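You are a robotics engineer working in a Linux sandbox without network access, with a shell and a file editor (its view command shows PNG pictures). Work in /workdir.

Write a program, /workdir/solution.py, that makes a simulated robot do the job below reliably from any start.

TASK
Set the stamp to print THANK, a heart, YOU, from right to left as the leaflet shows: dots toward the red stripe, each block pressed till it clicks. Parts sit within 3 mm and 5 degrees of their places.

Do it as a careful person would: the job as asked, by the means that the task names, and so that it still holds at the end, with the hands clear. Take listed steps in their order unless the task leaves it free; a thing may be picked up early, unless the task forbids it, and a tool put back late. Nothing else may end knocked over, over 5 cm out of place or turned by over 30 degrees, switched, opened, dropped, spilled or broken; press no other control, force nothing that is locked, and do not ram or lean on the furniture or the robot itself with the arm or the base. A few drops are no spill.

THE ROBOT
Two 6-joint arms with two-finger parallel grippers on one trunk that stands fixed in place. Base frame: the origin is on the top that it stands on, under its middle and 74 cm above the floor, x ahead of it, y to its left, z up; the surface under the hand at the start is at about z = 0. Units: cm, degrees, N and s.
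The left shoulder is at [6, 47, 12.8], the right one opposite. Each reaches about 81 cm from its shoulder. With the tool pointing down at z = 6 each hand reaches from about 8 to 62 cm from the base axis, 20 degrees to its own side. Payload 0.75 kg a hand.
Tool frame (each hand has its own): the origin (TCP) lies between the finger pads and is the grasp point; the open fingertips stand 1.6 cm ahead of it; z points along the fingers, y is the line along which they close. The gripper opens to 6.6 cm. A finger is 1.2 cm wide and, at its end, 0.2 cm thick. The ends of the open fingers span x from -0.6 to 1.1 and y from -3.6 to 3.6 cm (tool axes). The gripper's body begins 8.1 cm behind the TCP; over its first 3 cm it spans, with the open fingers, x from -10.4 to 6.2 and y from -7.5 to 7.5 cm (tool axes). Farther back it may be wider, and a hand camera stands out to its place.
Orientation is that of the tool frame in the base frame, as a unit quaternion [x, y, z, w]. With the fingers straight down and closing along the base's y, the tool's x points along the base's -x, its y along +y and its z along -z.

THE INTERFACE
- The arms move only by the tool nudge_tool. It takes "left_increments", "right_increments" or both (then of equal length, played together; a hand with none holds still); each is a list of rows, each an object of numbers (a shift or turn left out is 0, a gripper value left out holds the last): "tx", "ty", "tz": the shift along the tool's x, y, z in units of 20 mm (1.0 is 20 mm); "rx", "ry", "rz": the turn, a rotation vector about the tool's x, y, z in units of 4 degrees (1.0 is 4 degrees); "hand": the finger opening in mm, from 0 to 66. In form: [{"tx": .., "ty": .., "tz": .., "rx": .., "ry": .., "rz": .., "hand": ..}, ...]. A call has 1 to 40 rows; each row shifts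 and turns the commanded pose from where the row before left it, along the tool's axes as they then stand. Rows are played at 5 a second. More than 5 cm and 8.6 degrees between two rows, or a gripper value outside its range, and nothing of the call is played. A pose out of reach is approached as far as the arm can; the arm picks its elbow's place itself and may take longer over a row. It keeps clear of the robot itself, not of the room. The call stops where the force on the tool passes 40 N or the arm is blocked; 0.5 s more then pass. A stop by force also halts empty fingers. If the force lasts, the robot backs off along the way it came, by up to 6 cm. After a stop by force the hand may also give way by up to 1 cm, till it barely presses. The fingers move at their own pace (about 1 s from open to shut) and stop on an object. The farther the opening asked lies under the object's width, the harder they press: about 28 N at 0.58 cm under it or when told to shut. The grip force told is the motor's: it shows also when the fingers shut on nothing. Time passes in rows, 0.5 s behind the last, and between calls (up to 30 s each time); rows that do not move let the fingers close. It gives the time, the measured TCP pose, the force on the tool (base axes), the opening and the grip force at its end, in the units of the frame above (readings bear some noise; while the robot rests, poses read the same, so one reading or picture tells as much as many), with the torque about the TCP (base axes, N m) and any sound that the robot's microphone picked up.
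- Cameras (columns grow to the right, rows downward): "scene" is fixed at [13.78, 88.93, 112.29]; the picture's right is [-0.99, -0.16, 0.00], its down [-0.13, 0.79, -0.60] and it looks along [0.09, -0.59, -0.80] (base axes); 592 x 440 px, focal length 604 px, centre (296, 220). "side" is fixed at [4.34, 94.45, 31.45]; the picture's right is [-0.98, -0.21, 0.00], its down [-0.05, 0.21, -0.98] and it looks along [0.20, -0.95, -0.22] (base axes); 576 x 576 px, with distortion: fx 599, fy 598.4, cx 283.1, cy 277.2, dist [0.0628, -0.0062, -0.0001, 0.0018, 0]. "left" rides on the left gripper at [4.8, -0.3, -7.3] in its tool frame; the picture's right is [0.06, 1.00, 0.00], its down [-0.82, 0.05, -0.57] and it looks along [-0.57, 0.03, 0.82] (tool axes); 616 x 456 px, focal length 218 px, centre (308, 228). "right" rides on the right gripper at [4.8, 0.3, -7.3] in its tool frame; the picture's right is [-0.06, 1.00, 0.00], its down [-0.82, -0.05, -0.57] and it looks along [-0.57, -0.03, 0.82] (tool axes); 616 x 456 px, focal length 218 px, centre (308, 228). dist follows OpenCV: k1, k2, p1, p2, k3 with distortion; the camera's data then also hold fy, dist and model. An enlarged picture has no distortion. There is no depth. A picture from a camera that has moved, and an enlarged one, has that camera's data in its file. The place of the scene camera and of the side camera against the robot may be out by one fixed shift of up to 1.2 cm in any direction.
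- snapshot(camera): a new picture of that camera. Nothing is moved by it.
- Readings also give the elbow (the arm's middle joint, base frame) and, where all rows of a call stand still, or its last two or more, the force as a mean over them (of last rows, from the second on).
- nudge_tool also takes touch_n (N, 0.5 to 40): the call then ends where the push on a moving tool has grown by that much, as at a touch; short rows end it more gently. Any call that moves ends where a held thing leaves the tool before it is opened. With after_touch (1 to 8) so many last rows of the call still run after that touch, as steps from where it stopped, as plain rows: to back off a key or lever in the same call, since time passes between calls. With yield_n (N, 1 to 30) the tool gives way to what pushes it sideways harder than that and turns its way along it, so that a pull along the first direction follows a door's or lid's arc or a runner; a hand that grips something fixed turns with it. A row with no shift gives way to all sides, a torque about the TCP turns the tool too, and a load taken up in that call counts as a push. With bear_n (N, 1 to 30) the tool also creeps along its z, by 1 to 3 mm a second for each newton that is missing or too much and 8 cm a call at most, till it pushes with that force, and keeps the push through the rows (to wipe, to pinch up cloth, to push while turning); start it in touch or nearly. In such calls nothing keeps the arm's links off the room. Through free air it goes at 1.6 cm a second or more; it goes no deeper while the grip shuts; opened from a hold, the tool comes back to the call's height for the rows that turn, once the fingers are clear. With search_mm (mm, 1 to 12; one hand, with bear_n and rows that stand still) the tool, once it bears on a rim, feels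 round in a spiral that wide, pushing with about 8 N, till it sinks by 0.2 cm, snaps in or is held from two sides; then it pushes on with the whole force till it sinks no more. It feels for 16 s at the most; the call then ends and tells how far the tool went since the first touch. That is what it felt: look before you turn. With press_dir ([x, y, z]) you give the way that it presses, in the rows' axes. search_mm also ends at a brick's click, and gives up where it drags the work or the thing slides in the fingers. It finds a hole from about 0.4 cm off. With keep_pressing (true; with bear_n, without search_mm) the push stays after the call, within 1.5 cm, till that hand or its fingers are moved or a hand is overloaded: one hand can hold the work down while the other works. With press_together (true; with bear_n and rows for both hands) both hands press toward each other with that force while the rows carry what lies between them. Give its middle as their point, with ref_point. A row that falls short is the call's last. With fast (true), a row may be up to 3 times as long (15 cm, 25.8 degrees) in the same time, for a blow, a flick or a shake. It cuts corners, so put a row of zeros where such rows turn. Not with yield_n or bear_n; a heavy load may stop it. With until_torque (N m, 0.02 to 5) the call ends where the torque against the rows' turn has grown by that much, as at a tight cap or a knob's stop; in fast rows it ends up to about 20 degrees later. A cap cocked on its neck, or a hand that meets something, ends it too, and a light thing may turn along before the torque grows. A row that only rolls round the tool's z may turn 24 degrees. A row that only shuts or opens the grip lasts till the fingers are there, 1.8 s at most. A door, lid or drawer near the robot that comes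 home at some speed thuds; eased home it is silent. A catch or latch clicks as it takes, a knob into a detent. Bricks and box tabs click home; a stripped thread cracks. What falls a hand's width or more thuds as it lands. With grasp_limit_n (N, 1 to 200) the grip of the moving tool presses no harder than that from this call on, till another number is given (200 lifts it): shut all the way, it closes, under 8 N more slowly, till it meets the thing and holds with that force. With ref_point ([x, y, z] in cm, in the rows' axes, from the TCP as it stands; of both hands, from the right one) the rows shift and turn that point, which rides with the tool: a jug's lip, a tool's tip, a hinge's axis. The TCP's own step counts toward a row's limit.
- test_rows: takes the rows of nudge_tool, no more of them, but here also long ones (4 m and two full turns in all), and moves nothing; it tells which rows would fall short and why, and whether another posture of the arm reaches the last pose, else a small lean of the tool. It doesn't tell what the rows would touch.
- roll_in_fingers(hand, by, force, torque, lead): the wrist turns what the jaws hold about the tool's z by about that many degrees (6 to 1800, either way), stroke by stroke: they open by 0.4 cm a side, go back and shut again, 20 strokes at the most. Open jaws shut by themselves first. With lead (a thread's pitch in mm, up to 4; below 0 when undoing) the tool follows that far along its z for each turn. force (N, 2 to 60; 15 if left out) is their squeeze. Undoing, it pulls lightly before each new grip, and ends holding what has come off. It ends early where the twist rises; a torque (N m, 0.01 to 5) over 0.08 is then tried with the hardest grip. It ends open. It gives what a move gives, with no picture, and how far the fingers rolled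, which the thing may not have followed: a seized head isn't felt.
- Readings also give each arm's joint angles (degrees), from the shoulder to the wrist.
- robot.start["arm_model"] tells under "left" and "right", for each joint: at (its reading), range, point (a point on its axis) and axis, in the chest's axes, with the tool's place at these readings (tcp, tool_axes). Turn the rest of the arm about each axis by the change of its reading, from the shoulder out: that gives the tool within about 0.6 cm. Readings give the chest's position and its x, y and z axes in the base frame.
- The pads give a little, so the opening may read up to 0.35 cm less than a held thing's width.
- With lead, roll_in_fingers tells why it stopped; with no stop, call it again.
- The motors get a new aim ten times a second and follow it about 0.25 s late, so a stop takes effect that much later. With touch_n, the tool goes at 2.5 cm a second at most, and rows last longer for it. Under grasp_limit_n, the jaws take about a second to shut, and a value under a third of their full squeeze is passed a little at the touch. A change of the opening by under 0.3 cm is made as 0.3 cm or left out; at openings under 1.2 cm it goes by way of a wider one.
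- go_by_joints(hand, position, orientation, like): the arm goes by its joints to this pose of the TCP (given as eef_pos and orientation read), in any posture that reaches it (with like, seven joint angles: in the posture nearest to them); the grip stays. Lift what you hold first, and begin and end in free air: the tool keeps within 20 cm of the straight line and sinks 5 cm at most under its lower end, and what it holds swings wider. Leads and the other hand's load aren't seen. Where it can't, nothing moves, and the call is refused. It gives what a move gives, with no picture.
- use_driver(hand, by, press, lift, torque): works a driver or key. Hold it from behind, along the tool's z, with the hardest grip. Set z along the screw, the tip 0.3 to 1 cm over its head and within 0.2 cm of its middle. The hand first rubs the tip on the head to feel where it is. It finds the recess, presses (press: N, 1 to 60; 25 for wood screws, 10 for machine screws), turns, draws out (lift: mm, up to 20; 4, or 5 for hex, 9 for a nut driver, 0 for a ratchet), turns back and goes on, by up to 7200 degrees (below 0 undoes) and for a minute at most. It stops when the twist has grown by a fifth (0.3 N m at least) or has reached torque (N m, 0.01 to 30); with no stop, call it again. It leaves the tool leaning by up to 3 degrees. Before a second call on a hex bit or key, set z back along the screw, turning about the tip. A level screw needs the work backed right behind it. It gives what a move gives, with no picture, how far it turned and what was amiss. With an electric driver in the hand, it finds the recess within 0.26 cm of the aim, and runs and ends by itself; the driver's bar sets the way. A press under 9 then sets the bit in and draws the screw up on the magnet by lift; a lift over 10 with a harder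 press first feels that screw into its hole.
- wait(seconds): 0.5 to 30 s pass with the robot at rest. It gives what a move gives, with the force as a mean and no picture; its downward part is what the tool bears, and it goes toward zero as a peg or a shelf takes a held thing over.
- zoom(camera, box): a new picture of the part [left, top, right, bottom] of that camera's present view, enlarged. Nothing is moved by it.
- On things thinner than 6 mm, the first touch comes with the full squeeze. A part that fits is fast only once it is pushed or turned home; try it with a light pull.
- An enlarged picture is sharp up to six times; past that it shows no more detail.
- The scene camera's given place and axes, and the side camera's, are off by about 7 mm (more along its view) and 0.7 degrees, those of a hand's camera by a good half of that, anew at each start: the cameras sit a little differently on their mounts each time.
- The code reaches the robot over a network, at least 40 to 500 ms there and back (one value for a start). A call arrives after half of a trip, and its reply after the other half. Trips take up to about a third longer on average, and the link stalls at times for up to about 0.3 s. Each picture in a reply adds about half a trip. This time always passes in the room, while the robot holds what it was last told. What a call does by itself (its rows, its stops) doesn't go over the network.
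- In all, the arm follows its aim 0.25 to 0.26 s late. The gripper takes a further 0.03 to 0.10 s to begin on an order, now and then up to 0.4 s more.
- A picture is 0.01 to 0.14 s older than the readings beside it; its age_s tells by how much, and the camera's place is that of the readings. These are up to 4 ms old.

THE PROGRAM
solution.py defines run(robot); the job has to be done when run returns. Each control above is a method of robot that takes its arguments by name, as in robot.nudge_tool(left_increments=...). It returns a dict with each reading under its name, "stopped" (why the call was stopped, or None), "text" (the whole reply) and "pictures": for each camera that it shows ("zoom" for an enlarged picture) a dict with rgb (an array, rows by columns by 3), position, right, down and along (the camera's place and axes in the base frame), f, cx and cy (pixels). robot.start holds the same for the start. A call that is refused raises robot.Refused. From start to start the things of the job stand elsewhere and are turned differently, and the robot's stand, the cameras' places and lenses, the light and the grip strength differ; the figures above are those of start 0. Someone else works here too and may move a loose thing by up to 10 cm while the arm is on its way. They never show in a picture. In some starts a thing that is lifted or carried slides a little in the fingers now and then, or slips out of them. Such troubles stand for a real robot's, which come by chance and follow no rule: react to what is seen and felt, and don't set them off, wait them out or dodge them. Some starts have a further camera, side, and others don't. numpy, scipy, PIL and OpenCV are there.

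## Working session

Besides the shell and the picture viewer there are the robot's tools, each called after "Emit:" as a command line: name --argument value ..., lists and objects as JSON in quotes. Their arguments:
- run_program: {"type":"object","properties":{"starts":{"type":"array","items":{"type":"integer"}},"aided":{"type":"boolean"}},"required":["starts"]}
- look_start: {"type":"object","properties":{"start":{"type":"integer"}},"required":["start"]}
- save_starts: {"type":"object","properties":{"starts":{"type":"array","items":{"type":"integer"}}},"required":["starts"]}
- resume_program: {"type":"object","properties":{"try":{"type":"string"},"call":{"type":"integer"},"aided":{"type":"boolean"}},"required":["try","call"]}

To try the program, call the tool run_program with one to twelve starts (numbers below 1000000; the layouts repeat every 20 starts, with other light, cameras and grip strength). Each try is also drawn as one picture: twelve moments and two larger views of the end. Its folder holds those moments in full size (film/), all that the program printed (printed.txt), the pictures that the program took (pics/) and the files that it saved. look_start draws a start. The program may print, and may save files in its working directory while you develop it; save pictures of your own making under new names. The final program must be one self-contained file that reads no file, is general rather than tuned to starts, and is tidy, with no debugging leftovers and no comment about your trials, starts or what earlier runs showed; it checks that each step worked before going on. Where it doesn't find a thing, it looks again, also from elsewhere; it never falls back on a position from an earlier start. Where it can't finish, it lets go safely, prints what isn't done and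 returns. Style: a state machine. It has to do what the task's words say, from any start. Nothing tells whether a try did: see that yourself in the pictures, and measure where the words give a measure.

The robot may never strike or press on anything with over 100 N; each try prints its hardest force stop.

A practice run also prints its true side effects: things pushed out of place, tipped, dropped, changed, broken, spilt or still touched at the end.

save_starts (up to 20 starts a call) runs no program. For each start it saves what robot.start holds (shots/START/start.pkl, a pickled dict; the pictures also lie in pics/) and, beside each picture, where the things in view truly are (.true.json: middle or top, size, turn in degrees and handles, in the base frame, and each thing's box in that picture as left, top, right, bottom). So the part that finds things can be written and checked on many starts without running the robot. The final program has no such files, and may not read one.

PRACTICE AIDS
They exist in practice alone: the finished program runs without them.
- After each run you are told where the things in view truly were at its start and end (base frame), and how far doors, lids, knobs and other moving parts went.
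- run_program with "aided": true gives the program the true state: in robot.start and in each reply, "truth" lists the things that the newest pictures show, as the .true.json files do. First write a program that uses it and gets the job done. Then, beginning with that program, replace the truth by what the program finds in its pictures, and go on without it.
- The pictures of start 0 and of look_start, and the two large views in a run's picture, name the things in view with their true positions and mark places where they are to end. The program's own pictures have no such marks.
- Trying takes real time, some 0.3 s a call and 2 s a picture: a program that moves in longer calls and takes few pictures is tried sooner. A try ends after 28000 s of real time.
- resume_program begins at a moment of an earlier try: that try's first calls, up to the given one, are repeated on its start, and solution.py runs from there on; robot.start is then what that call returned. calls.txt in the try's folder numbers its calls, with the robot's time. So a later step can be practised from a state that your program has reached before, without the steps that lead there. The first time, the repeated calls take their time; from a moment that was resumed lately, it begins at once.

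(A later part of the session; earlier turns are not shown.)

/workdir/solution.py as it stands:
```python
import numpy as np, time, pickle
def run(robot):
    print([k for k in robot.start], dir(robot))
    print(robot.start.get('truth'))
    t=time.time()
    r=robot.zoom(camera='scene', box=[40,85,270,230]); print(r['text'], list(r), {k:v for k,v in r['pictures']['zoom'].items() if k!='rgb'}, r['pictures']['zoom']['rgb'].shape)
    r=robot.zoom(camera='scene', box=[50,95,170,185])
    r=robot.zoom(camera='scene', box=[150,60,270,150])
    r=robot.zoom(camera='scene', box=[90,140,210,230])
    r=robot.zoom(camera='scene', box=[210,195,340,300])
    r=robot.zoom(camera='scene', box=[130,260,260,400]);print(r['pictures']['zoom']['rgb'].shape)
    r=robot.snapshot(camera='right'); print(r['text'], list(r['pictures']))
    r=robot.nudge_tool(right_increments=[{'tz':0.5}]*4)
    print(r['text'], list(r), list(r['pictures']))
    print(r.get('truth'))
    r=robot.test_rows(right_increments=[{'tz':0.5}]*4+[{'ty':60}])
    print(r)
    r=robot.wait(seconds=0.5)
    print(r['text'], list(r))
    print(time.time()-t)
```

Emit:
run_program --starts '[9]' --aided true

```text
start 9: the program ran to its end; ended at 5 s after 10 calls; force stops 0; side effects: none; picture: runs/002_start9/film.png
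truly, at the start (base frame, cm): letter a block middle [27.5, 20.7, 2.3], turned -90.0 degrees; heart type block middle [32.0, 8.3, 1.7], turned -93.0 degrees; letter k block middle [10.2, 17.2, 0.9], turned 86.0 degrees; letter n block middle [13.3, 1.6, 1.3], turned -105.0 degrees; letter h block middle [30.9, -25.9, 1.7], turned 24.0 degrees; letter o block middle [31.9, -31.6, 1.7], turned -55.0 degrees; letter t block middle [28.6, -39.1, 1.7], turned 91.0 degrees; letter u block middle [17.0, -25.3, 1.7], turned 166.0 degrees; letter y block middle [22.9, -40.8, 1.7], turned -103.0 degrees; letter v block middle [20.0, -29.5, 2.3], turned -90.0 degrees; brown type holder middle [23.0, -7.0, 1.9], turned -90.0 degrees; blue project board middle [31.5, -7.0, 0.4], turned -90.0 degrees; stamp leaflet middle [59.5, -15.8, 13.3], turned -91.0 degrees; letter e block middle [27.5, 15.5, 2.3], turned -90.0 degrees
truly, at the end (base frame, cm): letter a block middle [27.5, 20.7, 2.3], turned -90.0 degrees; heart type block middle [32.0, 8.3, 1.7], turned -93.0 degrees; letter k block middle [10.2, 17.2, 0.9], turned 86.0 degrees; letter n block middle [13.3, 1.6, 1.3], turned -105.0 degrees; letter h block middle [30.9, -25.9, 1.7], turned 24.0 degrees; letter o block middle [31.9, -31.6, 1.7], turned -55.0 degrees; letter t block middle [28.6, -39.1, 1.7], turned 91.0 degrees; letter u block middle [17.0, -25.3, 1.7], turned 166.0 degrees; letter y block middle [22.9, -40.8, 1.7], turned -103.0 degrees; letter v block middle [20.0, -29.5, 2.3], turned -90.0 degrees; brown type holder middle [23.0, -7.0, 1.9], turned -90.0 degrees; blue project board middle [31.5, -7.0, 0.4], turned -90.0 degrees; stamp leaflet middle [59.5, -15.8, 13.3], turned -91.0 degrees; letter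 e block middle [27.5, 15.5, 2.3], turned -90.0 degrees
': [0.8, 2.6]}, {'name': 'letter o block', 'centre': [31.9, -31.6, 1.7], 'size': [1.8, 2.4, 3.0], 'yaw': -55.0, 'tilt': 90, 'foot_top_z': [0.8, 2.6]}, {'name': 'letter t block', 'centre': [28.6, -39.1, 1.7], 'size': [1.8, 2.4, 3.0], 'yaw': 91.0, 'tilt': 90, 'foot_top_z': [0.8, 2.6]}, {'name': 'letter u block', 'centre': [17.0, -25.3, 1.7], 'size': [1.8, 2.4, 3.0], 'yaw': 166.0, 'tilt': 90, 'foot_top_z': [0.8, 2.6]}, {'name': 'letter y block', 'centre': [22.9, -40.8, 1.7], 'size': [1.8, 2.4, 3.0], 'yaw': -103.0, 'tilt': 90, 'foot_top_z': [0.8, 2.6]}, {'name': 'letter v block', 'centre': [20.0, -29.5, 2.3], 'size': [1.8, 2.4, 3.0], 'yaw': -90.0, 'tilt': 0, 'foot_top_z': [0.8, 3.8]}, {'name': 'brown type holder', 'centre': [23.0, -7.0, 1.9], 'size': [22.4, 6.0, 2.2], 'yaw': -90.0, 'tilt': 0, 'foot_top_z': [0.8, 3.0]}, {'name': 'blue project board', 'centre': [31.5, -7.0, 0.4], 'size': [72.0, 33.0, 0.8], 'yaw': -90.0, 'tilt': 0, 'foot_top_z': [0.0, 0.8]}, {'name': 'stamp leaflet', 'centre': [59.5, -15.8, 13.3], 'size': [42.0, 19.3, 26.5], 'yaw': -91.0, 'tilt': 0, 'foot_top_z': [0.0, 26.5]}, {'name': 'letter e block', 'centre': [27.5, 15.5, 2.3], 'size': [1.8, 2.4, 3.0], 'yaw': -90.0, 'tilt': 0, 'foot_top_z': [0.8, 3.8]}], 'pictures': {}}
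clock: 5.1
left_eef_pos: [39.63, 47.15, 29.55]
left_orientation: [0.0, 1.0, 0.001, -0.01]
left_contact_force: [0.3, 0.0, -0.5]
left_mean force: [0.0, 0.37, -0.36]
left_ft_torque: [-0.04, 0.02, 0.0]
left_gripper_width: 6.59
left_gripper_force: 0.0
left_joint angles: [-0.2, -2.3, 0.0, 79.7, -0.1, 103.7, -0.3]
left_elbow: [10.71, 46.99, 43.0]
right_eef_pos: [27.79, -31.31, 26.25]
right_orientation: [-0.002, 1.0, -0.006, -0.008]
right_contact_force: [5.6, 4.2, 3.3]
right_mean force: [5.55, 3.91, 4.52]
right_ft_torque: [-0.01, 0.06, -0.04]
right_gripper_width: 6.59
right_gripper_force: 0.1
right_joint angles: [35.7, -16.1, 0.0, 100.4, 0.0, 96.8, 35.5]
right_elbow: [3.9, -48.51, 43.28]
chest position: [0.01, -0.0, 12.82]
chest axes: [[1.0, 0.0, 0.0], [0.0, 1.0, 0.0], [0.0, 0.0, 1.0]] ['stopped', 'text', 'clock', 'left_eef_pos', 'left_orientation', 'left_contact_force', 'left_mean force', 'left_ft_torque', 'left_gripper_width', 'left_gripper_force', 'left_joint angles', 'left_elbow', 'right_eef_pos', 'right_orientation', 'right_contact_force', 'right_mean force', 'right_ft_torque', 'right_gripper_width', 'right_gripper_force', 'right_joint angles', 'right_elbow', 'chest position', 'chest axes', 'truth', 'pictures']
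4.801490068435669
```

```bash
cd /workdir; ls -R runs/002_start9; cat runs/002_start9/calls.txt; cut -c1-700 runs/002_start9/printed.txt
```

```text
runs/002_start9:
calls.txt
film
film.png
pics
printed.txt
solution.py

runs/002_start9/film:
00_0s.png
01_0s.png
02_0s.png
03_5s.png
04_5s.png
05_5s.png
06_5s.png
07_5s.png
08_5s.png
09_5s.png
10_5s.png
11_5s.png

runs/002_start9/pics:
000_left.json
000_left.png
000_right.json
000_right.png
000_scene.json
000_scene.png
000_side.json
000_side.png
001_zoom.json
001_zoom.png
002_zoom.json
002_zoom.png
003_zoom.json
003_zoom.png
004_zoom.json
004_zoom.png
005_zoom.json
005_zoom.png
006_zoom.json
006_zoom.png
007_right.json
007_right.png
1 0.1 s zoom
2 0.5 s zoom
3 0.8 s zoom
4 1.1 s zoom
5 1.4 s zoom
6 1.7 s zoom
7 2.0 s snapshot
8 3.6 s nudge_tool
9 3.9 s test_rows
10 5.1 s wait
['stopped', 'text', 'clock', 'left_eef_pos', 'left_orientation', 'left_contact_force', 'left_ft_torque', 'left_gripper_width', 'left_gripper_force', 'left_joint angles', 'left_elbow', 'right_eef_pos', 'right_orientation', 'right_contact_force', 'right_ft_torque', 'right_gripper_width', 'right_gripper_force', 'right_joint angles', 'right_elbow', 'chest position', 'chest axes', 'truth', 'pictures', 'arm_model'] ['Refused', '__class__', '__delattr__', '__dict__', '__dir__', '__doc__', '__eq__', '__firstlineno__', '__format__', '__ge__', '__getattr__', '__getattribute__', '__getstate__', '__gt__', '__hash__', '__init__', '__init_subclass__', '__le__', '__lt__', '__module__', '__ne__', '__new__',
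[{'name': 'letter a block', 'centre': [27.5, 20.7, 2.3], 'size': [1.8, 2.4, 3.0], 'yaw': -90.0, 'tilt': 0, 'foot_top_z': [0.8, 3.8]}, {'name': 'heart type block', 'centre': [32.0, 8.3, 1.7], 'size': [1.8, 2.4, 3.0], 'yaw': -93.0, 'tilt': 90, 'foot_top_z': [0.8, 2.6]}, {'name': 'letter k block', 'centre': [10.2, 17.2, 0.9], 'size': [1.8, 2.4, 3.0], 'yaw': 86.0, 'tilt': 90, 'foot_top_z': [0.0, 1.8]}, {'name': 'letter n block', 'centre': [13.3, 1.6, 1.3], 'size': [1.8, 2.4, 3.0], 'yaw': -105.0, 'tilt': 90, 'foot_top_z': [0.0, 2.5]}, {'name': 'letter h block', 'centre': [30.9, -25.9, 1.7], 'size': [1.8, 2.4, 3.0], 'yaw': 24.0, 'tilt': 90, 'foot_top_z': [0.8, 2.6]}, {'name': 'letter o block', 'ce
2.57 times; it has an f, cx and cy of its own ['stopped', 'text', '2.57 times; it has an f, cx and cy of its own', 'truth', 'pictures'] {'position': array([-24.38,  52.5 ,  86.6 ]), 'right': array([-0.8087, -0.5883,  0.    ]), 'down': array([-0.4191,  0.5761, -0.7017]), 'along': array([ 0.4128, -0.5674, -0.7125]), 'f': 1555.8, 'cx': 658.9, 'cy': 380.9, 'age_s': 0.109} (440, 592, 3)
(440, 592, 3)
taken ['right']
clock: 3.6
left_eef_pos: [39.63, 47.15, 29.55]
left_orientation: [0.0, 1.0, 0.001, -0.01]
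left_contact_force: [-0.6, 0.4, -0.9]
left_ft_torque: [-0.06, -0.05, -0.03]
left_gripper_width: 6.59
left_gripper_force: 0.0
left_joint angles: [-0.2, -2.3, 0.0, 79.7, -0.1, 103.7, -0.3]
left_elbow: [10.71, 46.99, 43.0]
right_eef_pos: [27.84, -31.29, 26.31]
right_orientation: [-0.002, 1.0, -0.006, -0.008]
right_contact_force: [5.8, 4.2, 4.4]
right_ft_torque: [-0.01, 0.07, 0.0]
right_gripper_width: 6.59
right_gripper_force: 0.1
right_joint angles: [35.7, -16.0, 0.0, 100.2, 0.0, 96.9, 35.5]
right_elbow: [3.9, -48.51, 43.28]
right joints allow a turn about the tool's z of: [140.0, -210.0]
chest position: [0.01, -0.0, 12.82]
chest axes: [[1.0, 0.0, 0.0], [0.0, 1.0, 0.0], [0.0, 0.0, 1.0]] ['stopped', 'text', 'clock', 'left_eef_pos', 'left_orientation', 'left_contact_force', 'left_ft_torque', 'left_gripper_width', 'left_gripper_force', 'left_joint angles', 'left_elbow', 'right_eef_pos', 'right_orientation', 'right_contact_force', 'right_ft_torque', 'right_gripper_width', 'right_gripper_force', 'right_joint angles', 'right_elbow', "right joints allow a turn about the tool's z of", 'chest position', 'chest axes', 'truth', 'pictures'] []
[{'name': 'letter a block', 'centre': [27.5, 20.7, 2.3], 'size': [1.8, 2.4, 3.0], 'yaw': -90.0, 'tilt': 0, 'foot_top_z': [0.8, 3.8]}, {'name': 'heart type block', 'centre': [32.0, 8.3, 1.7], 'size': [1.8, 2.4, 3.0], 'yaw': -93.0, 'tilt': 90, 'foot_top_z': [0.8, 2.6]}, {'name': 'letter k block', 'centre': [10.2, 17.2, 0.9], 'size': [1.8, 2.4, 3.0], 'yaw': 86.0, 'tilt': 90, 'foot_top_z': [0.0, 1.8]}, {'name': 'letter n block', 'centre': [13.3, 1.6, 1.3], 'size': [1.8, 2.4, 3.0], 'yaw': -105.0, 'tilt': 90, 'foot_top_z': [0.0, 2.5]}, {'name': 'letter h block', 'centre': [30.9, -25.9, 1.7], 'size': [1.8, 2.4, 3.0], 'yaw': 24.0, 'tilt': 90, 'foot_top_z':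 [0.8, 2.6]}, {'name': 'letter o block', 'ce
{'stopped': None, 'text': 'right hand would fall short: row 5 (row 5: the arm is stretched; short by 87.5 cm and 0.0 degrees; no clear posture reaches the last pose from here)', 'right hand would fall short': 'row 5 (row 5: the arm is stretched; short by 87.5 cm and 0.0 degrees; no clear posture reaches the last pose from here)', 'truth': [{'name': 'letter a block', 'centre': [27.5, 20.7, 2.3], 'size': [1.8, 2.4, 3.0], 'yaw': -90.0, 'tilt': 0, 'foot_top_z': [0.8, 3.8]}, {'name': 'heart type block', 'centre': [32.0, 8.3, 1.7], 'size': [1.8, 2.4, 3.0], 'yaw': -93.0, 'tilt': 90, 'foot_top_z': [0.8, 2.6]}, {'name': 'letter k block', 'centre': [10.2, 17.2, 0.9], 'size': [1.8, 2.4, 3.0], 'yaw': 86
clock: 5.1
left_eef_pos: [39.63, 47.15, 29.55]
left_orientation: [0.0, 1.0, 0.001, -0.01]
left_contact_force: [0.3, 0.0, -0.5]
left_mean force: [0.0, 0.37, -0.36]
left_ft_torque: [-0.04, 0.02, 0.0]
left_gripper_width: 6.59
left_gripper_force: 0.0
left_joint angles: [-0.2, -2.3, 0.0, 79.7, -0.1, 103.7, -0.3]
left_elbow: [10.71, 46.99, 43.0]
right_eef_pos: [27.79, -31.31, 26.25]
right_orientation: [-0.002, 1.0, -0.006, -0.008]
right_contact_force: [5.6, 4.2, 3.3]
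right_mean force: [5.55, 3.91, 4.52]
right_ft_torque: [-0.01, 0.06, -0.04]
right_gripper_width: 6.59
right_gripper_force: 0.1
right_joint angles: [35.7, -16.1, 0.0, 100.4, 0.0, 96.8, 35.5]
right_elbow: [3.9, -48.51, 43.28]
chest position: [0.01, -0.0, 12.82]
chest axes: [[1.0, 0.0, 0.0], [0.0, 1.0, 0.0], [0.0, 0.0, 1.0]] ['stopped', 'text', 'clock', 'left_eef_pos', 'left_orientation', 'left_contact_force', 'left_mean force', 'left_ft_torque', 'left_gripper_width', 'left_gripper_force', 'left_joint angles', 'left_elbow', 'right_eef_pos', 'right_orientation', 'right_contact_force', 'right_mean force', 'right_ft_torque', 'right_gripper_width', 'right_gripper_force', 'right_joint angles', 'right_elbow', 'chest position', 'chest axes', 'truth', 'pictures']
4.801490068435669
```

```bash
cd /workdir; cat > mont.py <<'E'
import sys, cv2, numpy as np
def mont(files, out, cols=3, scale=1.0, labels=None):
    ims=[cv2.imread(f) if isinstance(f,str) else f for f in files]
    ims=[cv2.resize(i,None,fx=scale,fy=scale,interpolation=cv2.INTER_AREA if scale<1 else cv2.INTER_CUBIC) for i in ims]
    h=max(i.shape[0] for i in ims); w=max(i.shape[1] for i in ims)
    rows=(len(ims)+cols-1)//cols
    o=np.zeros((rows*h,cols*w,3),np.uint8)
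    for j,im in enumerate(ims):
        y,x=(j//cols)*h,(j%cols)*w
        o[y:y+im.shape[0],x:x+im.shape[1]]=im
        lab=labels[j] if labels else (files[j].split('/')[-1] if isinstance(files[j],str) else str(j))
        cv2.putText(o,lab,(x+4,y+14),0,0.45,(0,255,255),1)
    cv2.imwrite(out,o)
if __name__=='__main__':
    mont(sys.argv[4:],sys.argv[1],int(sys.argv[2]),float(sys.argv[3]))
E
python3 mont.py v/m.jpg 3 1 runs/002_start9/pics/00[1-6]_zoom.png
```

```text
(no output)
```

View /workdir/v/m.jpg

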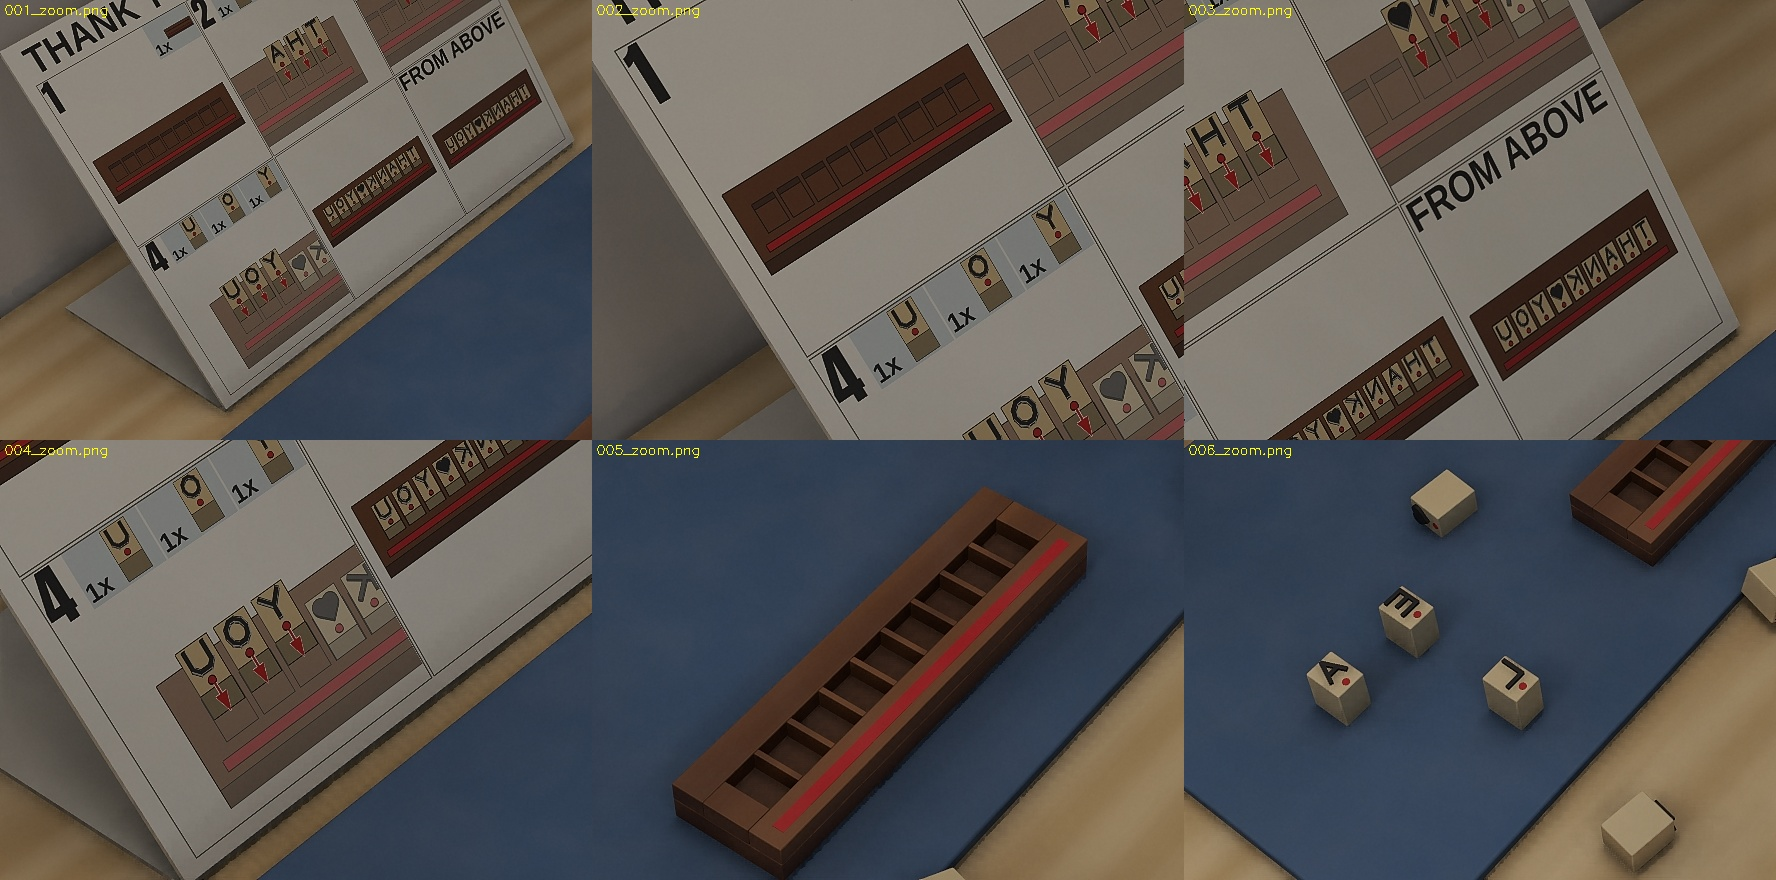

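View /workdir/runs/002_start9/film.png

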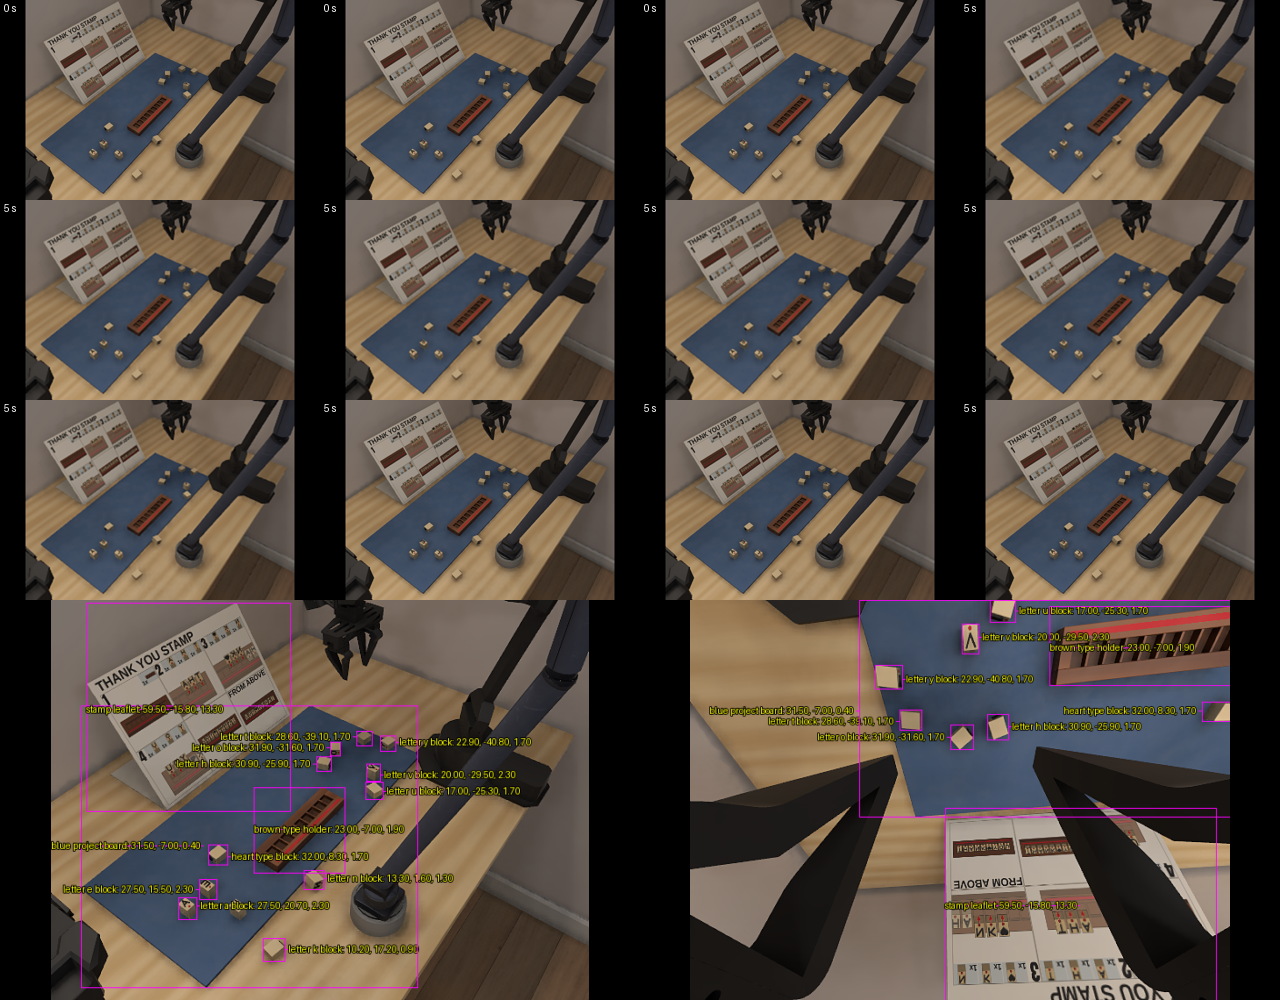

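```bash
cd /workdir; cat > xlib.py <<'E'
import numpy as np, time, pickle
from scipy.spatial.transform import Rotation as Rot
def rv(v): return Rot.from_rotvec(np.asarray(v,float)).as_matrix()
def lg(R): return Rot.from_matrix(R).as_rotvec()
def down(yaw=0,tilt=0):
    return rv([0,0,np.radians(yaw)])@np.diag([-1.,1,-1])@rv([0,np.radians(tilt),0])
class X:
    def __init__(s,robot):
        s.robot=robot; s.r=robot.start; s.log=[]
        s.cmd={h:s.pose(h) for h in('left','right')}
    def pose(s,h):
        return np.array(s.r[h+'_eef_pos'],float), Rot.from_quat(s.r[h+'_orientation']).as_matrix()
    def rows(s,h,p,R,step=2.0,astep=6,n=None):
        p0,R0=s.cmd[h]; p=np.array(p,float); w=lg(R0.T@R)
        n=n or int(max(1,np.ceil(np.linalg.norm(p-p0)/step),np.ceil(np.degrees(np.linalg.norm(w))/astep)))
        rows=[];Rc=R0
        for i in range(n):
            d=Rc.T@(p-p0)/n/2; a=np.degrees(w)/n/4
            rows.append(dict(tx=d[0],ty=d[1],tz=d[2],rx=a[0],ry=a[1],rz=a[2])); Rc=Rc@rv(w/n)
        return [{k:float(v) for k,v in r.items()} for r in rows]
    def nudge(s,h,rows,**kw):
        for i in range(0,len(rows),40):
            s.r=s.robot.nudge_tool(**{h+'_increments':rows[i:i+40]},**kw)
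        p,R=s.cmd[h]
        for r in rows:
            p=p+R@np.array([r.get('tx',0),r.get('ty',0),r.get('tz',0)])*2
            R=R@rv(np.radians(4)*np.array([r.get('rx',0),r.get('ry',0),r.get('rz',0)]))
        s.cmd[h]=(p,R)
        s.report(h)
        return s.r
    def report(s,h):
        p,R=s.cmd[h]; q,Q=s.pose(h)
        extra=[l for l in s.r['text'].split('\n') if not l.startswith(('left_','right_','chest','clock','right joints','left joints'))]
        print(f"{s.r['clock']:.1f} {h} cmd",np.round(p,2),'read',q,'err',np.round(q-p,2),np.round(np.degrees(lg(Q@R.T)),1),'F',s.r[h+'_contact_force'],'w',s.r[h+'_gripper_width'],s.r[h+'_gripper_force'],'j',s.r[h+'_joint angles'],s.r['stopped'] or '',extra or '')
    def move(s,h,p,R,hand=None,step=2.0,astep=6,hold=0,**kw):
        rows=s.rows(h,p,R,step,astep)+[{'tx':0.0}]*hold
        if hand is not None: rows[0]=dict(rows[0],hand=hand)
        return s.nudge(h,rows,**kw)
    def grip(s,h,w,**kw): return s.nudge(h,[{'hand':w}],**kw)
    def pic(s,cam,box=None,tag=''):
        r=s.robot.snapshot(camera=cam) if box is None else s.robot.zoom(camera=cam,box=[float(b) for b in box])
        p=r['pictures'][cam if box is None else 'zoom']
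        s.log.append(dict(cam=cam,tag=tag,box=box,pic=p,read={k:v for k,v in s.r.items() if k!='pictures'},truth=r.get('truth'),cmd=dict(s.cmd)))
        return p
    def zoom_at(s,cam,view,P,k,tag=''):
        d=np.array(P)-view['position']; z=d@view['along']
        u=view['cx']+view['f']*(d@view['right'])/z; v=view['cy']+view['f']*(d@view['down'])/z
        H,W=view['rgb'].shape[:2]; w,h=W/k,H/k
        u=np.clip(u,w/2,W-w/2); v=np.clip(v,h/2,H-h/2)
        return s.pic(cam,[u-w/2,v-h/2,u+w/2,v+h/2],tag)
    def save(s): pickle.dump(dict(log=s.log,start={k:v for k,v in s.robot.start.items()}),open('log.pkl','wb'))
    def truth(s,name):
        for t in s.r.get('truth') or []:
            if name in t['name']: return t
E
cat > body.py <<'E'
def run(robot):
    x=X(robot); t=time.time()
    h='right'
    x.report(h)
    x.move(h,[23,-20,18],down(0))
    x.move(h,[23,-20,18],down(0),hold=3)
    x.move(h,[26,-10,12],down(0))
    v=x.pic(h); x.zoom_at(h,v,[23,-10,3],2); x.zoom_at(h,v,[23,-10,3],5)
    for d in [.1,.1,.1,.1,.1,.1,-.1,-.1,-.1,-.1,-.1,-.1,-.1,-.1]:
        x.move(h,x.cmd[h][0]+[d,0,0],down(0))
    for d in [.1,.1,.1,.1,.1,.1,-.1,-.1,-.1,-.1,-.1,-.1,-.1,-.1]:
        x.move(h,x.cmd[h][0]+[0,d,0],down(0))
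    for d in [.1,.1,.1,.1,.1,.1,-.1,-.1,-.1,-.1,-.1,-.1,-.1,-.1]:
        x.move(h,x.cmd[h][0]+[0,0,d],down(0))
    x.move(h,[23,-12,9],down(-90))
    v=x.pic(h); x.zoom_at(h,v,[23,-12,3],3)
    x.grip(h,24); v=x.pic(h)
    x.grip(h,0); v=x.pic(h)
    x.move(h,[28,0,22],down(0),hand=66)
    x.move('left',[28,25,28],down(-90,-60))
    v=x.pic('left'); x.zoom_at('left',v,[28,0,30],2.5)
    v=x.pic('side'); x.zoom_at('side',v,[28,25,30],2.5)
    v=x.pic('scene'); 
    x.save(); print(time.time()-t)
E
cat xlib.py body.py > solution.py
```

```text
(no output)
```

Emit:
run_program --starts '[9]' --aided true

```text
start 9: the program ran to its end; ended at 63 s after 62 calls; force stops 0; side effects: none; picture: runs/003_start9/film.png
truly, at the start (base frame, cm): letter a block middle [27.5, 20.7, 2.3], turned -90.0 degrees; heart type block middle [32.0, 8.3, 1.7], turned -93.0 degrees; letter k block middle [10.2, 17.2, 0.9], turned 86.0 degrees; letter n block middle [13.3, 1.6, 1.3], turned -105.0 degrees; letter h block middle [30.9, -25.9, 1.7], turned 24.0 degrees; letter o block middle [31.9, -31.6, 1.7], turned -55.0 degrees; letter t block middle [28.6, -39.1, 1.7], turned 91.0 degrees; letter u block middle [17.0, -25.3, 1.7], turned 166.0 degrees; letter y block middle [22.9, -40.8, 1.7], turned -103.0 degrees; letter v block middle [20.0, -29.5, 2.3], turned -90.0 degrees; brown type holder middle [23.0, -7.0, 1.9], turned -90.0 degrees; blue project board middle [31.5, -7.0, 0.4], turned -90.0 degrees; stamp leaflet middle [59.5, -15.8, 13.3], turned -91.0 degrees; letter e block middle [27.5, 15.5, 2.3], turned -90.0 degrees
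truly, at the end (base frame, cm): letter a block middle [27.5, 20.7, 2.3], turned -90.0 degrees; heart type block middle [32.0, 8.3, 1.7], turned -93.0 degrees; letter k block middle [10.2, 17.2, 0.9], turned 86.0 degrees; letter n block middle [13.3, 1.6, 1.3], turned -105.0 degrees; letter h block middle [30.9, -25.9, 1.7], turned 24.0 degrees; letter o block middle [31.9, -31.6, 1.7], turned -55.0 degrees; letter t block middle [28.6, -39.1, 1.7], turned 91.0 degrees; letter u block middle [17.0, -25.3, 1.7], turned 166.0 degrees; letter y block middle [22.9, -40.8, 1.7], turned -103.0 degrees; brown type holder middle [23.0, -7.0, 1.9], turned -90.0 degrees; blue project board middle [31.5, -7.0, 0.4], turned -90.0 degrees; letter e block middle [27.5, 15.5, 2.3], turned -90.0 degrees; letter l block middle [20.0, 15.5, 2.3], turned -90.0 degrees; letter v block middle [20.0, -29.5, 2.3], turned -90.0 degrees; stamp leaflet middle [59.5, -15.8, 13.3], turned -91.0 degrees
 [ 25.8 -10.2  12.6] read [ 25.76 -10.35  11.51] err [-0.04 -0.15 -1.09] [-1.6  0.5 -0.3] F [0.1, 1.1, -4.3] w 6.59 0.0 j [61.8, 15.0, 0.0, 91.9, -0.3, 74.7, 62.1]  
39.1 right cmd [ 25.8 -10.2  12.5] read [ 25.76 -10.34  11.53] err [-0.04 -0.14 -0.97] [-1.6  0.5 -0.3] F [1.4, 3.3, -4.3] w 6.59 0.1 j [61.8, 15.0, 0.0, 91.9, -0.3, 74.7, 62.1]  
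40.0 right cmd [ 25.8 -10.2  12.4] read [ 25.79 -10.3   11.55] err [-0.01 -0.1  -0.85] [-1.4  0.3 -0.3] F [1.8, 4.3, -1.8] w 6.59 0.0 j [61.8, 15.0, 0.0, 91.9, -0.3, 74.6, 62.1]  
40.9 right cmd [ 25.8 -10.2  12.3] read [ 25.82 -10.26  11.59] err [ 0.02 -0.06 -0.71] [-1.3  0.3 -0.3] F [1.9, 3.2, -1.3] w 6.59 0.1 j [61.8, 15.0, 0.0, 91.9, -0.3, 74.5, 62.1]  
41.8 right cmd [ 25.8 -10.2  12.2] read [ 25.84 -10.21  11.6 ] err [ 0.04 -0.01 -0.6 ] [-1.3  0.3 -0.3] F [1.9, 4.0, 0.2] w 6.59 0.0 j [61.8, 14.9, 0.0, 91.9, -0.3, 74.4, 62.1]  
42.7 right cmd [ 25.8 -10.2  12.1] read [ 25.89 -10.14  11.58] err [ 0.09  0.06 -0.52] [-0.9  0.1 -0.3] F [2.6, 5.1, 0.9] w 6.59 0.2 j [61.8, 14.9, 0.0, 91.9, -0.3, 74.1, 62.1]  
43.6 right cmd [ 25.8 -10.2  12. ] read [ 25.89 -10.15  11.58] err [ 0.09  0.05 -0.42] [-0.9  0.1 -0.3] F [2.8, 5.3, 0.1] w 6.59 0.1 j [61.8, 14.9, 0.0, 91.9, -0.3, 74.1, 62.1]  
44.6 right cmd [ 25.8 -10.2  11.9] read [ 25.91 -10.06  11.54] err [ 0.11  0.14 -0.36] [-0.7 -0.  -0.3] F [3.8, 6.9, 1.6] w 6.59 0.0 j [61.8, 14.9, 0.0, 92.0, -0.3, 73.7, 62.1]  
45.5 right cmd [ 25.8 -10.2  11.8] read [ 25.91 -10.06  11.53] err [ 0.11  0.14 -0.27] [-0.6 -0.  -0.3] F [2.2, 3.6, 1.4] w 6.59 0.1 j [61.8, 14.9, 0.0, 92.1, -0.3, 73.6, 62.1]  
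49.2 right cmd [ 23. -12.   9.] read [ 23.49 -12.02   8.4 ] err [ 0.49 -0.02 -0.6 ] [-0.9  0.1 -0. ] F [6.1, 8.8, 0.4] w 6.59 0.1 j [63.6, 12.1, 0.0, 102.5, -0.3, 66.2, 153.7]  
51.3 right cmd [ 23. -12.   9.] read [ 23.41 -12.03   8.39] err [ 0.41 -0.03 -0.61] [-1.  -0.3 -0.2] F [4.8, 7.8, -0.2] w 2.38 0.0 j [63.9, 12.1, 0.0, 102.6, -0.7, 66.0, 154.3]  
52.9 right cmd [ 23. -12.   9.] read [ 23.37 -12.02   8.38] err [ 0.37 -0.02 -0.62] [-0.6 -0.3 -0.2] F [4.2, 9.2, -1.7] w 0.0 20.3 j [63.9, 11.9, 0.0, 102.9, -0.6, 65.7, 154.3]  
57.0 right cmd [28. -0. 22.] read [28.32 -0.12 21.71] err [ 0.32 -0.12 -0.29] [-1.1 -0.1 -0.8] F [-6.8, -16.4, -7.9] w 6.59 0.1 j [64.8, 40.5, 0.0, 30.2, -0.5, 110.4, 65.3]  
61.3 left cmd [28. 25. 28.] read [28.08 25.27 28.14] err [0.08 0.27 0.14] [ 0.5 -0.8  0.3] F [0.2, 0.2, 3.6] w 6.59 0.0 j [11.7, -25.2, 0.0, 123.3, 60.4, 75.1, -91.7]  
43.099748849868774
```

```bash
cd /workdir; cut -c1-175 runs/003_start9/printed.txt | sed 's/ w [0-9.]* [0-9.]* / /' | head -42; ls runs/003_start9/pics/*.png; python3 mont.py v/m.jpg 3 1 $(ls runs/003_start9/pics/*.png | grep -v 000_)
```

```text
0.0 right cmd [ 27.74 -31.38  30.33] read [ 27.74 -31.38  30.33] err [0. 0. 0.] [0. 0. 0.] F [-0.5, -0.6, -0.2] j [35.7, -15.1, 0.0, 91.6, 0.0, 104.5, 35.5]  
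2.5 right cmd [ 23. -20.  18.] read [ 23.2  -20.08  18.33] err [ 0.2  -0.08  0.33] [ 0.2 -0.3 -0.3] F [2.0, 0.6, 3.9] j [57.5, -7.0, 0.0, 106.6, -0.2, 80.1, 57.8]  
4.0 right cmd [ 23. -20.  18.] read [ 23.2  -20.07  18.26] err [ 0.2  -0.07  0.26] [ 0.1 -0.3 -0.3] F [1.0, -0.3, 4.0] j [57.6, -7.0, 0.0, 106.6, -0.2, 80.0, 57.9] 
6.1 right cmd [ 26. -10.  12.] read [ 26.15 -10.47  11.72] err [ 0.15 -0.47 -0.28] [-0.9  0.2 -0.3] F [-3.7, -8.8, -2.8] j [61.2, 14.5, 0.0, 92.3, -0.2, 74.1, 61.6]
8.0 right cmd [ 26.1 -10.   12. ] read [ 26.2  -10.36  11.72] err [ 0.1  -0.36 -0.28] [-0.8  0.2 -0.3] F [-5.0, -8.4, -2.0] j [61.2, 14.7, 0.0, 92.0, -0.2, 74.1, 61
8.9 right cmd [ 26.2 -10.   12. ] read [ 26.25 -10.31  11.7 ] err [ 0.05 -0.31 -0.3 ] [-0.8  0.1 -0.3] F [-4.7, -8.4, -2.5] j [61.2, 14.8, 0.0, 91.8, -0.2, 74.1, 61
9.9 right cmd [ 26.3 -10.   12. ] read [ 26.27 -10.22  11.71] err [-0.03 -0.22 -0.29] [-0.7  0.1 -0.3] F [-4.6, -8.1, -1.8] j [61.2, 15.0, 0.0, 91.6, -0.2, 74.1, 61
10.8 right cmd [ 26.4 -10.   12. ] read [ 26.3  -10.17  11.72] err [-0.1  -0.17 -0.28] [-0.7  0.1 -0.3] F [-5.1, -9.1, -1.2] j [61.2, 15.1, 0.0, 91.5, -0.2, 74.2, 6
11.8 right cmd [ 26.5 -10.   12. ] read [ 26.32 -10.15  11.73] err [-0.18 -0.15 -0.27] [-0.7  0.1 -0.3] F [-5.5, -8.3, -1.5] j [61.2, 15.1, 0.0, 91.4, -0.2, 74.2, 6
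12.7 right cmd [ 26.6 -10.   12. ] read [ 26.49 -10.18  11.75] err [-0.11 -0.18 -0.25] [-0.7  0.1 -0.3] F [-5.9, -8.0, -2.0] j [61.0, 15.2, 0.0, 91.2, -0.2, 74.3, 6
13.6 right cmd [ 26.5 -10.   12. ] read [ 26.5  -10.17  11.76] err [ 0.   -0.17 -0.24] [-0.7  0.1 -0.3] F [-4.1, -6.6, -2.3] j [61.0, 15.2, 0.0, 91.2, -0.2, 74.3, 6
14.5 right cmd [ 26.4 -10.   12. ] read [ 26.51 -10.16  11.77] err [ 0.11 -0.16 -0.23] [-0.7  0.1 -0.3] F [-1.7, -4.2, -0.2] j [61.0, 15.2, 0.0, 91.2, -0.2, 74.3, 6
15.4 right cmd [ 26.3 -10.   12. ] read [ 26.51 -10.15  11.77] err [ 0.21 -0.15 -0.23] [-0.7  0.1 -0.3] F [-0.7, -1.5, -0.4] j [61.0, 15.2, 0.0, 91.2, -0.2, 74.3, 6
16.3 right cmd [ 26.2 -10.   12. ] read [ 26.51 -10.15  11.77] err [ 0.31 -0.15 -0.23] [-0.7  0.1 -0.3] F [0.3, -0.5, 0.8] j [61.0, 15.2, 0.0, 91.2, -0.2, 74.3, 61.
17.2 right cmd [ 26.1 -10.   12. ] read [ 26.49 -10.13  11.77] err [ 0.39 -0.13 -0.23] [-0.7 -0.  -0.3] F [2.0, 3.5, 1.4] j [61.1, 15.2, 0.0, 91.2, -0.2, 74.2, 61.5
18.1 right cmd [ 26. -10.  12.] read [ 26.36 -10.05  11.76] err [ 0.36 -0.05 -0.24] [-0.6 -0.  -0.3] F [3.7, 4.5, 1.4] j [61.3, 15.2, 0.0, 91.2, -0.2, 74.2, 61.7]  
19.1 right cmd [ 25.9 -10.   12. ] read [ 26.31 -10.02  11.75] err [ 0.41 -0.02 -0.25] [-0.6 -0.  -0.3] F [4.4, 5.9, 2.0] j [61.4, 15.2, 0.0, 91.2, -0.2, 74.2, 61.8
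19.9 right cmd [ 25.8 -10.   12. ] read [26.25 -9.99 11.74] err [ 0.45  0.01 -0.26] [-0.6 -0.  -0.3] F [2.9, 6.0, 1.8] j [61.5, 15.2, 0.0, 91.2, -0.2, 74.2, 61.8]  
20.9 right cmd [25.8 -9.9 12. ] read [26.24 -9.99 11.73] err [ 0.44 -0.09 -0.27] [-0.6 -0.  -0.3] F [4.6, 4.7, 2.2] j [61.5, 15.2, 0.0, 91.2, -0.2, 74.2, 61.8]  
21.8 right cmd [25.8 -9.8 12. ] read [26.22 -9.99 11.73] err [ 0.42 -0.19 -0.27] [-0.6 -0.  -0.3] F [1.8, 1.7, 1.0] j [61.5, 15.2, 0.0, 91.3, -0.2, 74.1, 61.9]  
22.7 right cmd [25.8 -9.7 12. ] read [26.13 -9.92 11.7 ] err [ 0.33 -0.22 -0.3 ] [-0.6 -0.  -0.2] F [-0.6, -3.2, -1.6] j [61.6, 15.2, 0.0, 91.3, -0.2, 74.2, 62.0]  
23.6 right cmd [25.8 -9.6 12. ] read [26.1  -9.91 11.71] err [ 0.3  -0.31 -0.29] [-0.7 -0.  -0.2] F [-2.4, -6.8, -2.1] j [61.7, 15.2, 0.0, 91.2, -0.3, 74.2, 62.0]  
24.5 right cmd [25.8 -9.5 12. ] read [26.03 -9.85 11.72] err [ 0.23 -0.35 -0.28] [-0.7  0.1 -0.2] F [-3.9, -9.3, -2.5] j [61.8, 15.3, 0.0, 91.1, -0.3, 74.3, 62.1]  
25.4 right cmd [25.8 -9.4 12. ] read [26.04 -9.83 11.73] err [ 0.24 -0.43 -0.27] [-0.7  0.1 -0.2] F [-4.0, -8.6, -2.6] j [61.8, 15.3, 0.0, 91.0, -0.3, 74.3, 62.1]  
26.4 right cmd [25.8 -9.5 12. ] read [26.04 -9.82 11.74] err [ 0.24 -0.32 -0.26] [-0.7 -0.  -0.2] F [-3.6, -8.8, -2.1] j [61.8, 15.3, 0.0, 91.0, -0.3, 74.3, 62.1]  
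27.3 right cmd [25.8 -9.6 12. ] read [26.04 -9.8  11.75] err [ 0.24 -0.2  -0.25] [-0.7 -0.  -0.2] F [-1.1, -3.8, -0.3] j [61.8, 15.3, 0.0, 91.0, -0.3, 74.3, 62.1]  
28.2 right cmd [25.8 -9.7 12. ] read [26.04 -9.8  11.75] err [ 0.24 -0.1  -0.25] [-0.7 -0.  -0.2] F [1.5, 0.5, 1.5] j [61.8, 15.3, 0.0, 91.0, -0.3, 74.3, 62.1]  
29.1 right cmd [25.8 -9.8 12. ] read [26.04 -9.8  11.76] err [ 0.24  0.   -0.24] [-0.7 -0.  -0.2] F [1.5, 2.9, 0.4] j [61.8, 15.3, 0.0, 91.0, -0.3, 74.3, 62.2]  
30.0 right cmd [25.8 -9.9 12. ] read [26.04 -9.79 11.75] err [ 0.24  0.11 -0.25] [-0.6 -0.  -0.2] F [3.5, 5.1, 1.0] j [61.8, 15.3, 0.0, 91.0, -0.3, 74.2, 62.2]  
30.9 right cmd [ 25.8 -10.   12. ] read [25.97 -9.87 11.6 ] err [ 0.17  0.13 -0.4 ] [-0.8  0.1 -0.3] F [4.2, 7.6, 1.1] j [61.8, 15.3, 0.0, 91.3, -0.3, 74.1, 62.2]  
31.8 right cmd [ 25.8 -10.1  12. ] read [ 25.89 -10.03  11.41] err [ 0.09  0.07 -0.59] [-1.   0.2 -0.3] F [4.5, 9.3, 1.0] j [61.8, 15.3, 0.0, 91.7, -0.3, 74.0, 62.2
32.7 right cmd [ 25.8 -10.2  12. ] read [ 25.89 -10.09  11.33] err [ 0.09  0.11 -0.67] [-1.1  0.2 -0.3] F [4.3, 9.9, 0.4] j [61.8, 15.3, 0.0, 91.9, -0.3, 73.9, 62.2
33.6 right cmd [ 25.8 -10.2  12.1] read [ 25.89 -10.11  11.35] err [ 0.09  0.09 -0.75] [-1.1  0.2 -0.3] F [3.7, 8.2, -1.9] j [61.8, 15.2, 0.0, 92.0, -0.3, 73.9, 62.
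34.5 right cmd [ 25.8 -10.2  12.2] read [ 25.83 -10.16  11.42] err [ 0.03  0.04 -0.78] [-1.3  0.3 -0.3] F [4.0, 7.9, -1.0] j [61.8, 15.1, 0.0, 92.0, -0.3, 74.1, 62.
35.5 right cmd [ 25.8 -10.2  12.3] read [ 25.81 -10.23  11.44] err [ 0.01 -0.03 -0.86] [-1.3  0.5 -0.3] F [1.4, 3.4, -2.5] j [61.8, 15.1, 0.0, 92.0, -0.3, 74.3, 62.
36.4 right cmd [ 25.8 -10.2  12.4] read [ 25.8  -10.27  11.49] err [ 0.   -0.07 -0.91] [-1.4  0.5 -0.3] F [1.6, 4.2, -3.5] j [61.8, 15.0, 0.0, 92.0, -0.3, 74.4, 62.
37.2 right cmd [ 25.8 -10.2  12.5] read [ 25.79 -10.29  11.5 ] err [-0.01 -0.09 -1.  ] [-1.5  0.3 -0.2] F [0.6, 3.5, -3.1] j [61.8, 15.0, 0.0, 92.0, -0.3, 74.5, 62.
38.2 right cmd [ 25.8 -10.2  12.6] read [ 25.76 -10.35  11.51] err [-0.04 -0.15 -1.09] [-1.6  0.5 -0.3] F [0.1, 1.1, -4.3] j [61.8, 15.0, 0.0, 91.9, -0.3, 74.7, 62.
39.1 right cmd [ 25.8 -10.2  12.5] read [ 25.76 -10.34  11.53] err [-0.04 -0.14 -0.97] [-1.6  0.5 -0.3] F [1.4, 3.3, -4.3] j [61.8, 15.0, 0.0, 91.9, -0.3, 74.7, 62.
40.0 right cmd [ 25.8 -10.2  12.4] read [ 25.79 -10.3   11.55] err [-0.01 -0.1  -0.85] [-1.4  0.3 -0.3] F [1.8, 4.3, -1.8] j [61.8, 15.0, 0.0, 91.9, -0.3, 74.6, 62.
40.9 right cmd [ 25.8 -10.2  12.3] read [ 25.82 -10.26  11.59] err [ 0.02 -0.06 -0.71] [-1.3  0.3 -0.3] F [1.9, 3.2, -1.3] j [61.8, 15.0, 0.0, 91.9, -0.3, 74.5, 62.
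41.8 right cmd [ 25.8 -10.2  12.2] read [ 25.84 -10.21  11.6 ] err [ 0.04 -0.01 -0.6 ] [-1.3  0.3 -0.3] F [1.9, 4.0, 0.2] j [61.8, 14.9, 0.0, 91.9, -0.3, 74.4, 62.1
runs/003_start9/pics/000_left.png
runs/003_start9/pics/000_right.png
runs/003_start9/pics/000_scene.png
runs/003_start9/pics/000_side.png
runs/003_start9/pics/005_right.png
runs/003_start9/pics/006_zoom.png
runs/003_start9/pics/007_zoom.png
runs/003_start9/pics/058_right.png
runs/003_start9/pics/059_zoom.png
runs/003_start9/pics/062_right.png
runs/003_start9/pics/064_right.png
runs/003_start9/pics/068_left.png
runs/003_start9/pics/069_zoom.png
runs/003_start9/pics/070_side.png
runs/003_start9/pics/072_zoom.png
runs/003_start9/pics/073_scene.png
```

View /workdir/v/m.jpg

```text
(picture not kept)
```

```bash
cd /workdir; cat > /tmp/b.py <<'E'
import pickle, numpy as np, cv2
from scipy.optimize import least_squares
from scipy.spatial.transform import Rotation as Rot
L=pickle.load(open('runs/003_start9/log.pkl','rb'))['log']
for i,e in enumerate(L): print(i,e['cam'],e['box'],e['pic']['f'],e['pic']['cx'],e['pic']['cy'])
def cam(p): return np.array([p['right'],p['down'],p['along']]).T, p['position']
p=L[0]['pic']
# rough corners of the holder's top in picture 005
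k=1848/1729
px=np.array([[163,52],[197,150],[508,114]])*k
R,t=cam(p)
def proj(P,R,t,p):
    c=(np.asarray(P,float)-t)@R
    return np.stack([p['cx']+p['f']*c[...,0]/c[...,2],p['cy']+p['f']*c[...,1]/c[...,2]],-1)
print(proj([[20,-18.2,3],[26,-18.2,3],[26,4.2,3],[20,4.2,3]],R,t,p),px)
cv2.imwrite('v/a.png',cv2.resize(p['rgb'][:200,150:616,::-1],None,fx=4,fy=4,interpolation=cv2.INTER_CUBIC))
E
python3 /tmp/b.py; cat runs/003_start9/pics/005_right.json; ls runs/003_start9
```

```text
0 right None 217.5 308.0 228.0
1 right [np.float64(159.76519446586377), np.float64(0.0), np.float64(467.7651944658638), np.float64(228.0)] 435.0 296.4 456.0
2 right [np.float64(252.16519446586378), np.float64(60.07049874563618), np.float64(375.3651944658638), np.float64(151.2704987456362)] 1087.5 279.0 839.5
3 right None 217.5 308.0 228.0
4 right [np.float64(197.91828158923522), np.float64(94.1792536628551), np.float64(403.2516149225686), np.float64(246.1792536628551)] 652.3 330.2 401.3
5 right None 217.5 308.0 228.0
6 right None 217.5 308.0 228.0
7 left None 217.5 308.0 228.0
8 left [np.float64(178.11157170704348), np.float64(133.28220680527266), np.float64(424.51157170704346), np.float64(315.6822068052727)] 543.7 324.8 236.8
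9 side None 785.1 283.1 277.2
10 side [np.float64(58.975639019925936), np.float64(138.71701198768307), np.float64(289.3756390199259), np.float64(369.11701198768304)] 1964.2 559.3 346.1
11 scene None 604.4 296.0 220.0
[[171.57399519  57.55375586]
 [205.67618579 159.63104647]
 [520.80698753 140.14069825]
 [576.08804905  22.48851184]] [[174.21862348  55.57894737]
 [210.55870445 160.32388664]
 [542.96356275 121.84615385]]
{"position": [21.43, -10.02, 19.06], "right": [0.0651, 0.9977, -0.0156], "down": [0.8188, -0.0445, 0.5724], "along": [0.5704, -0.0501, -0.8198], "f": 217.5, "cx": 308.0, "cy": 228.0, "age_s": 0.09}calls.txt
film
film.png
log.pkl
pics
printed.txt
solution.py
```

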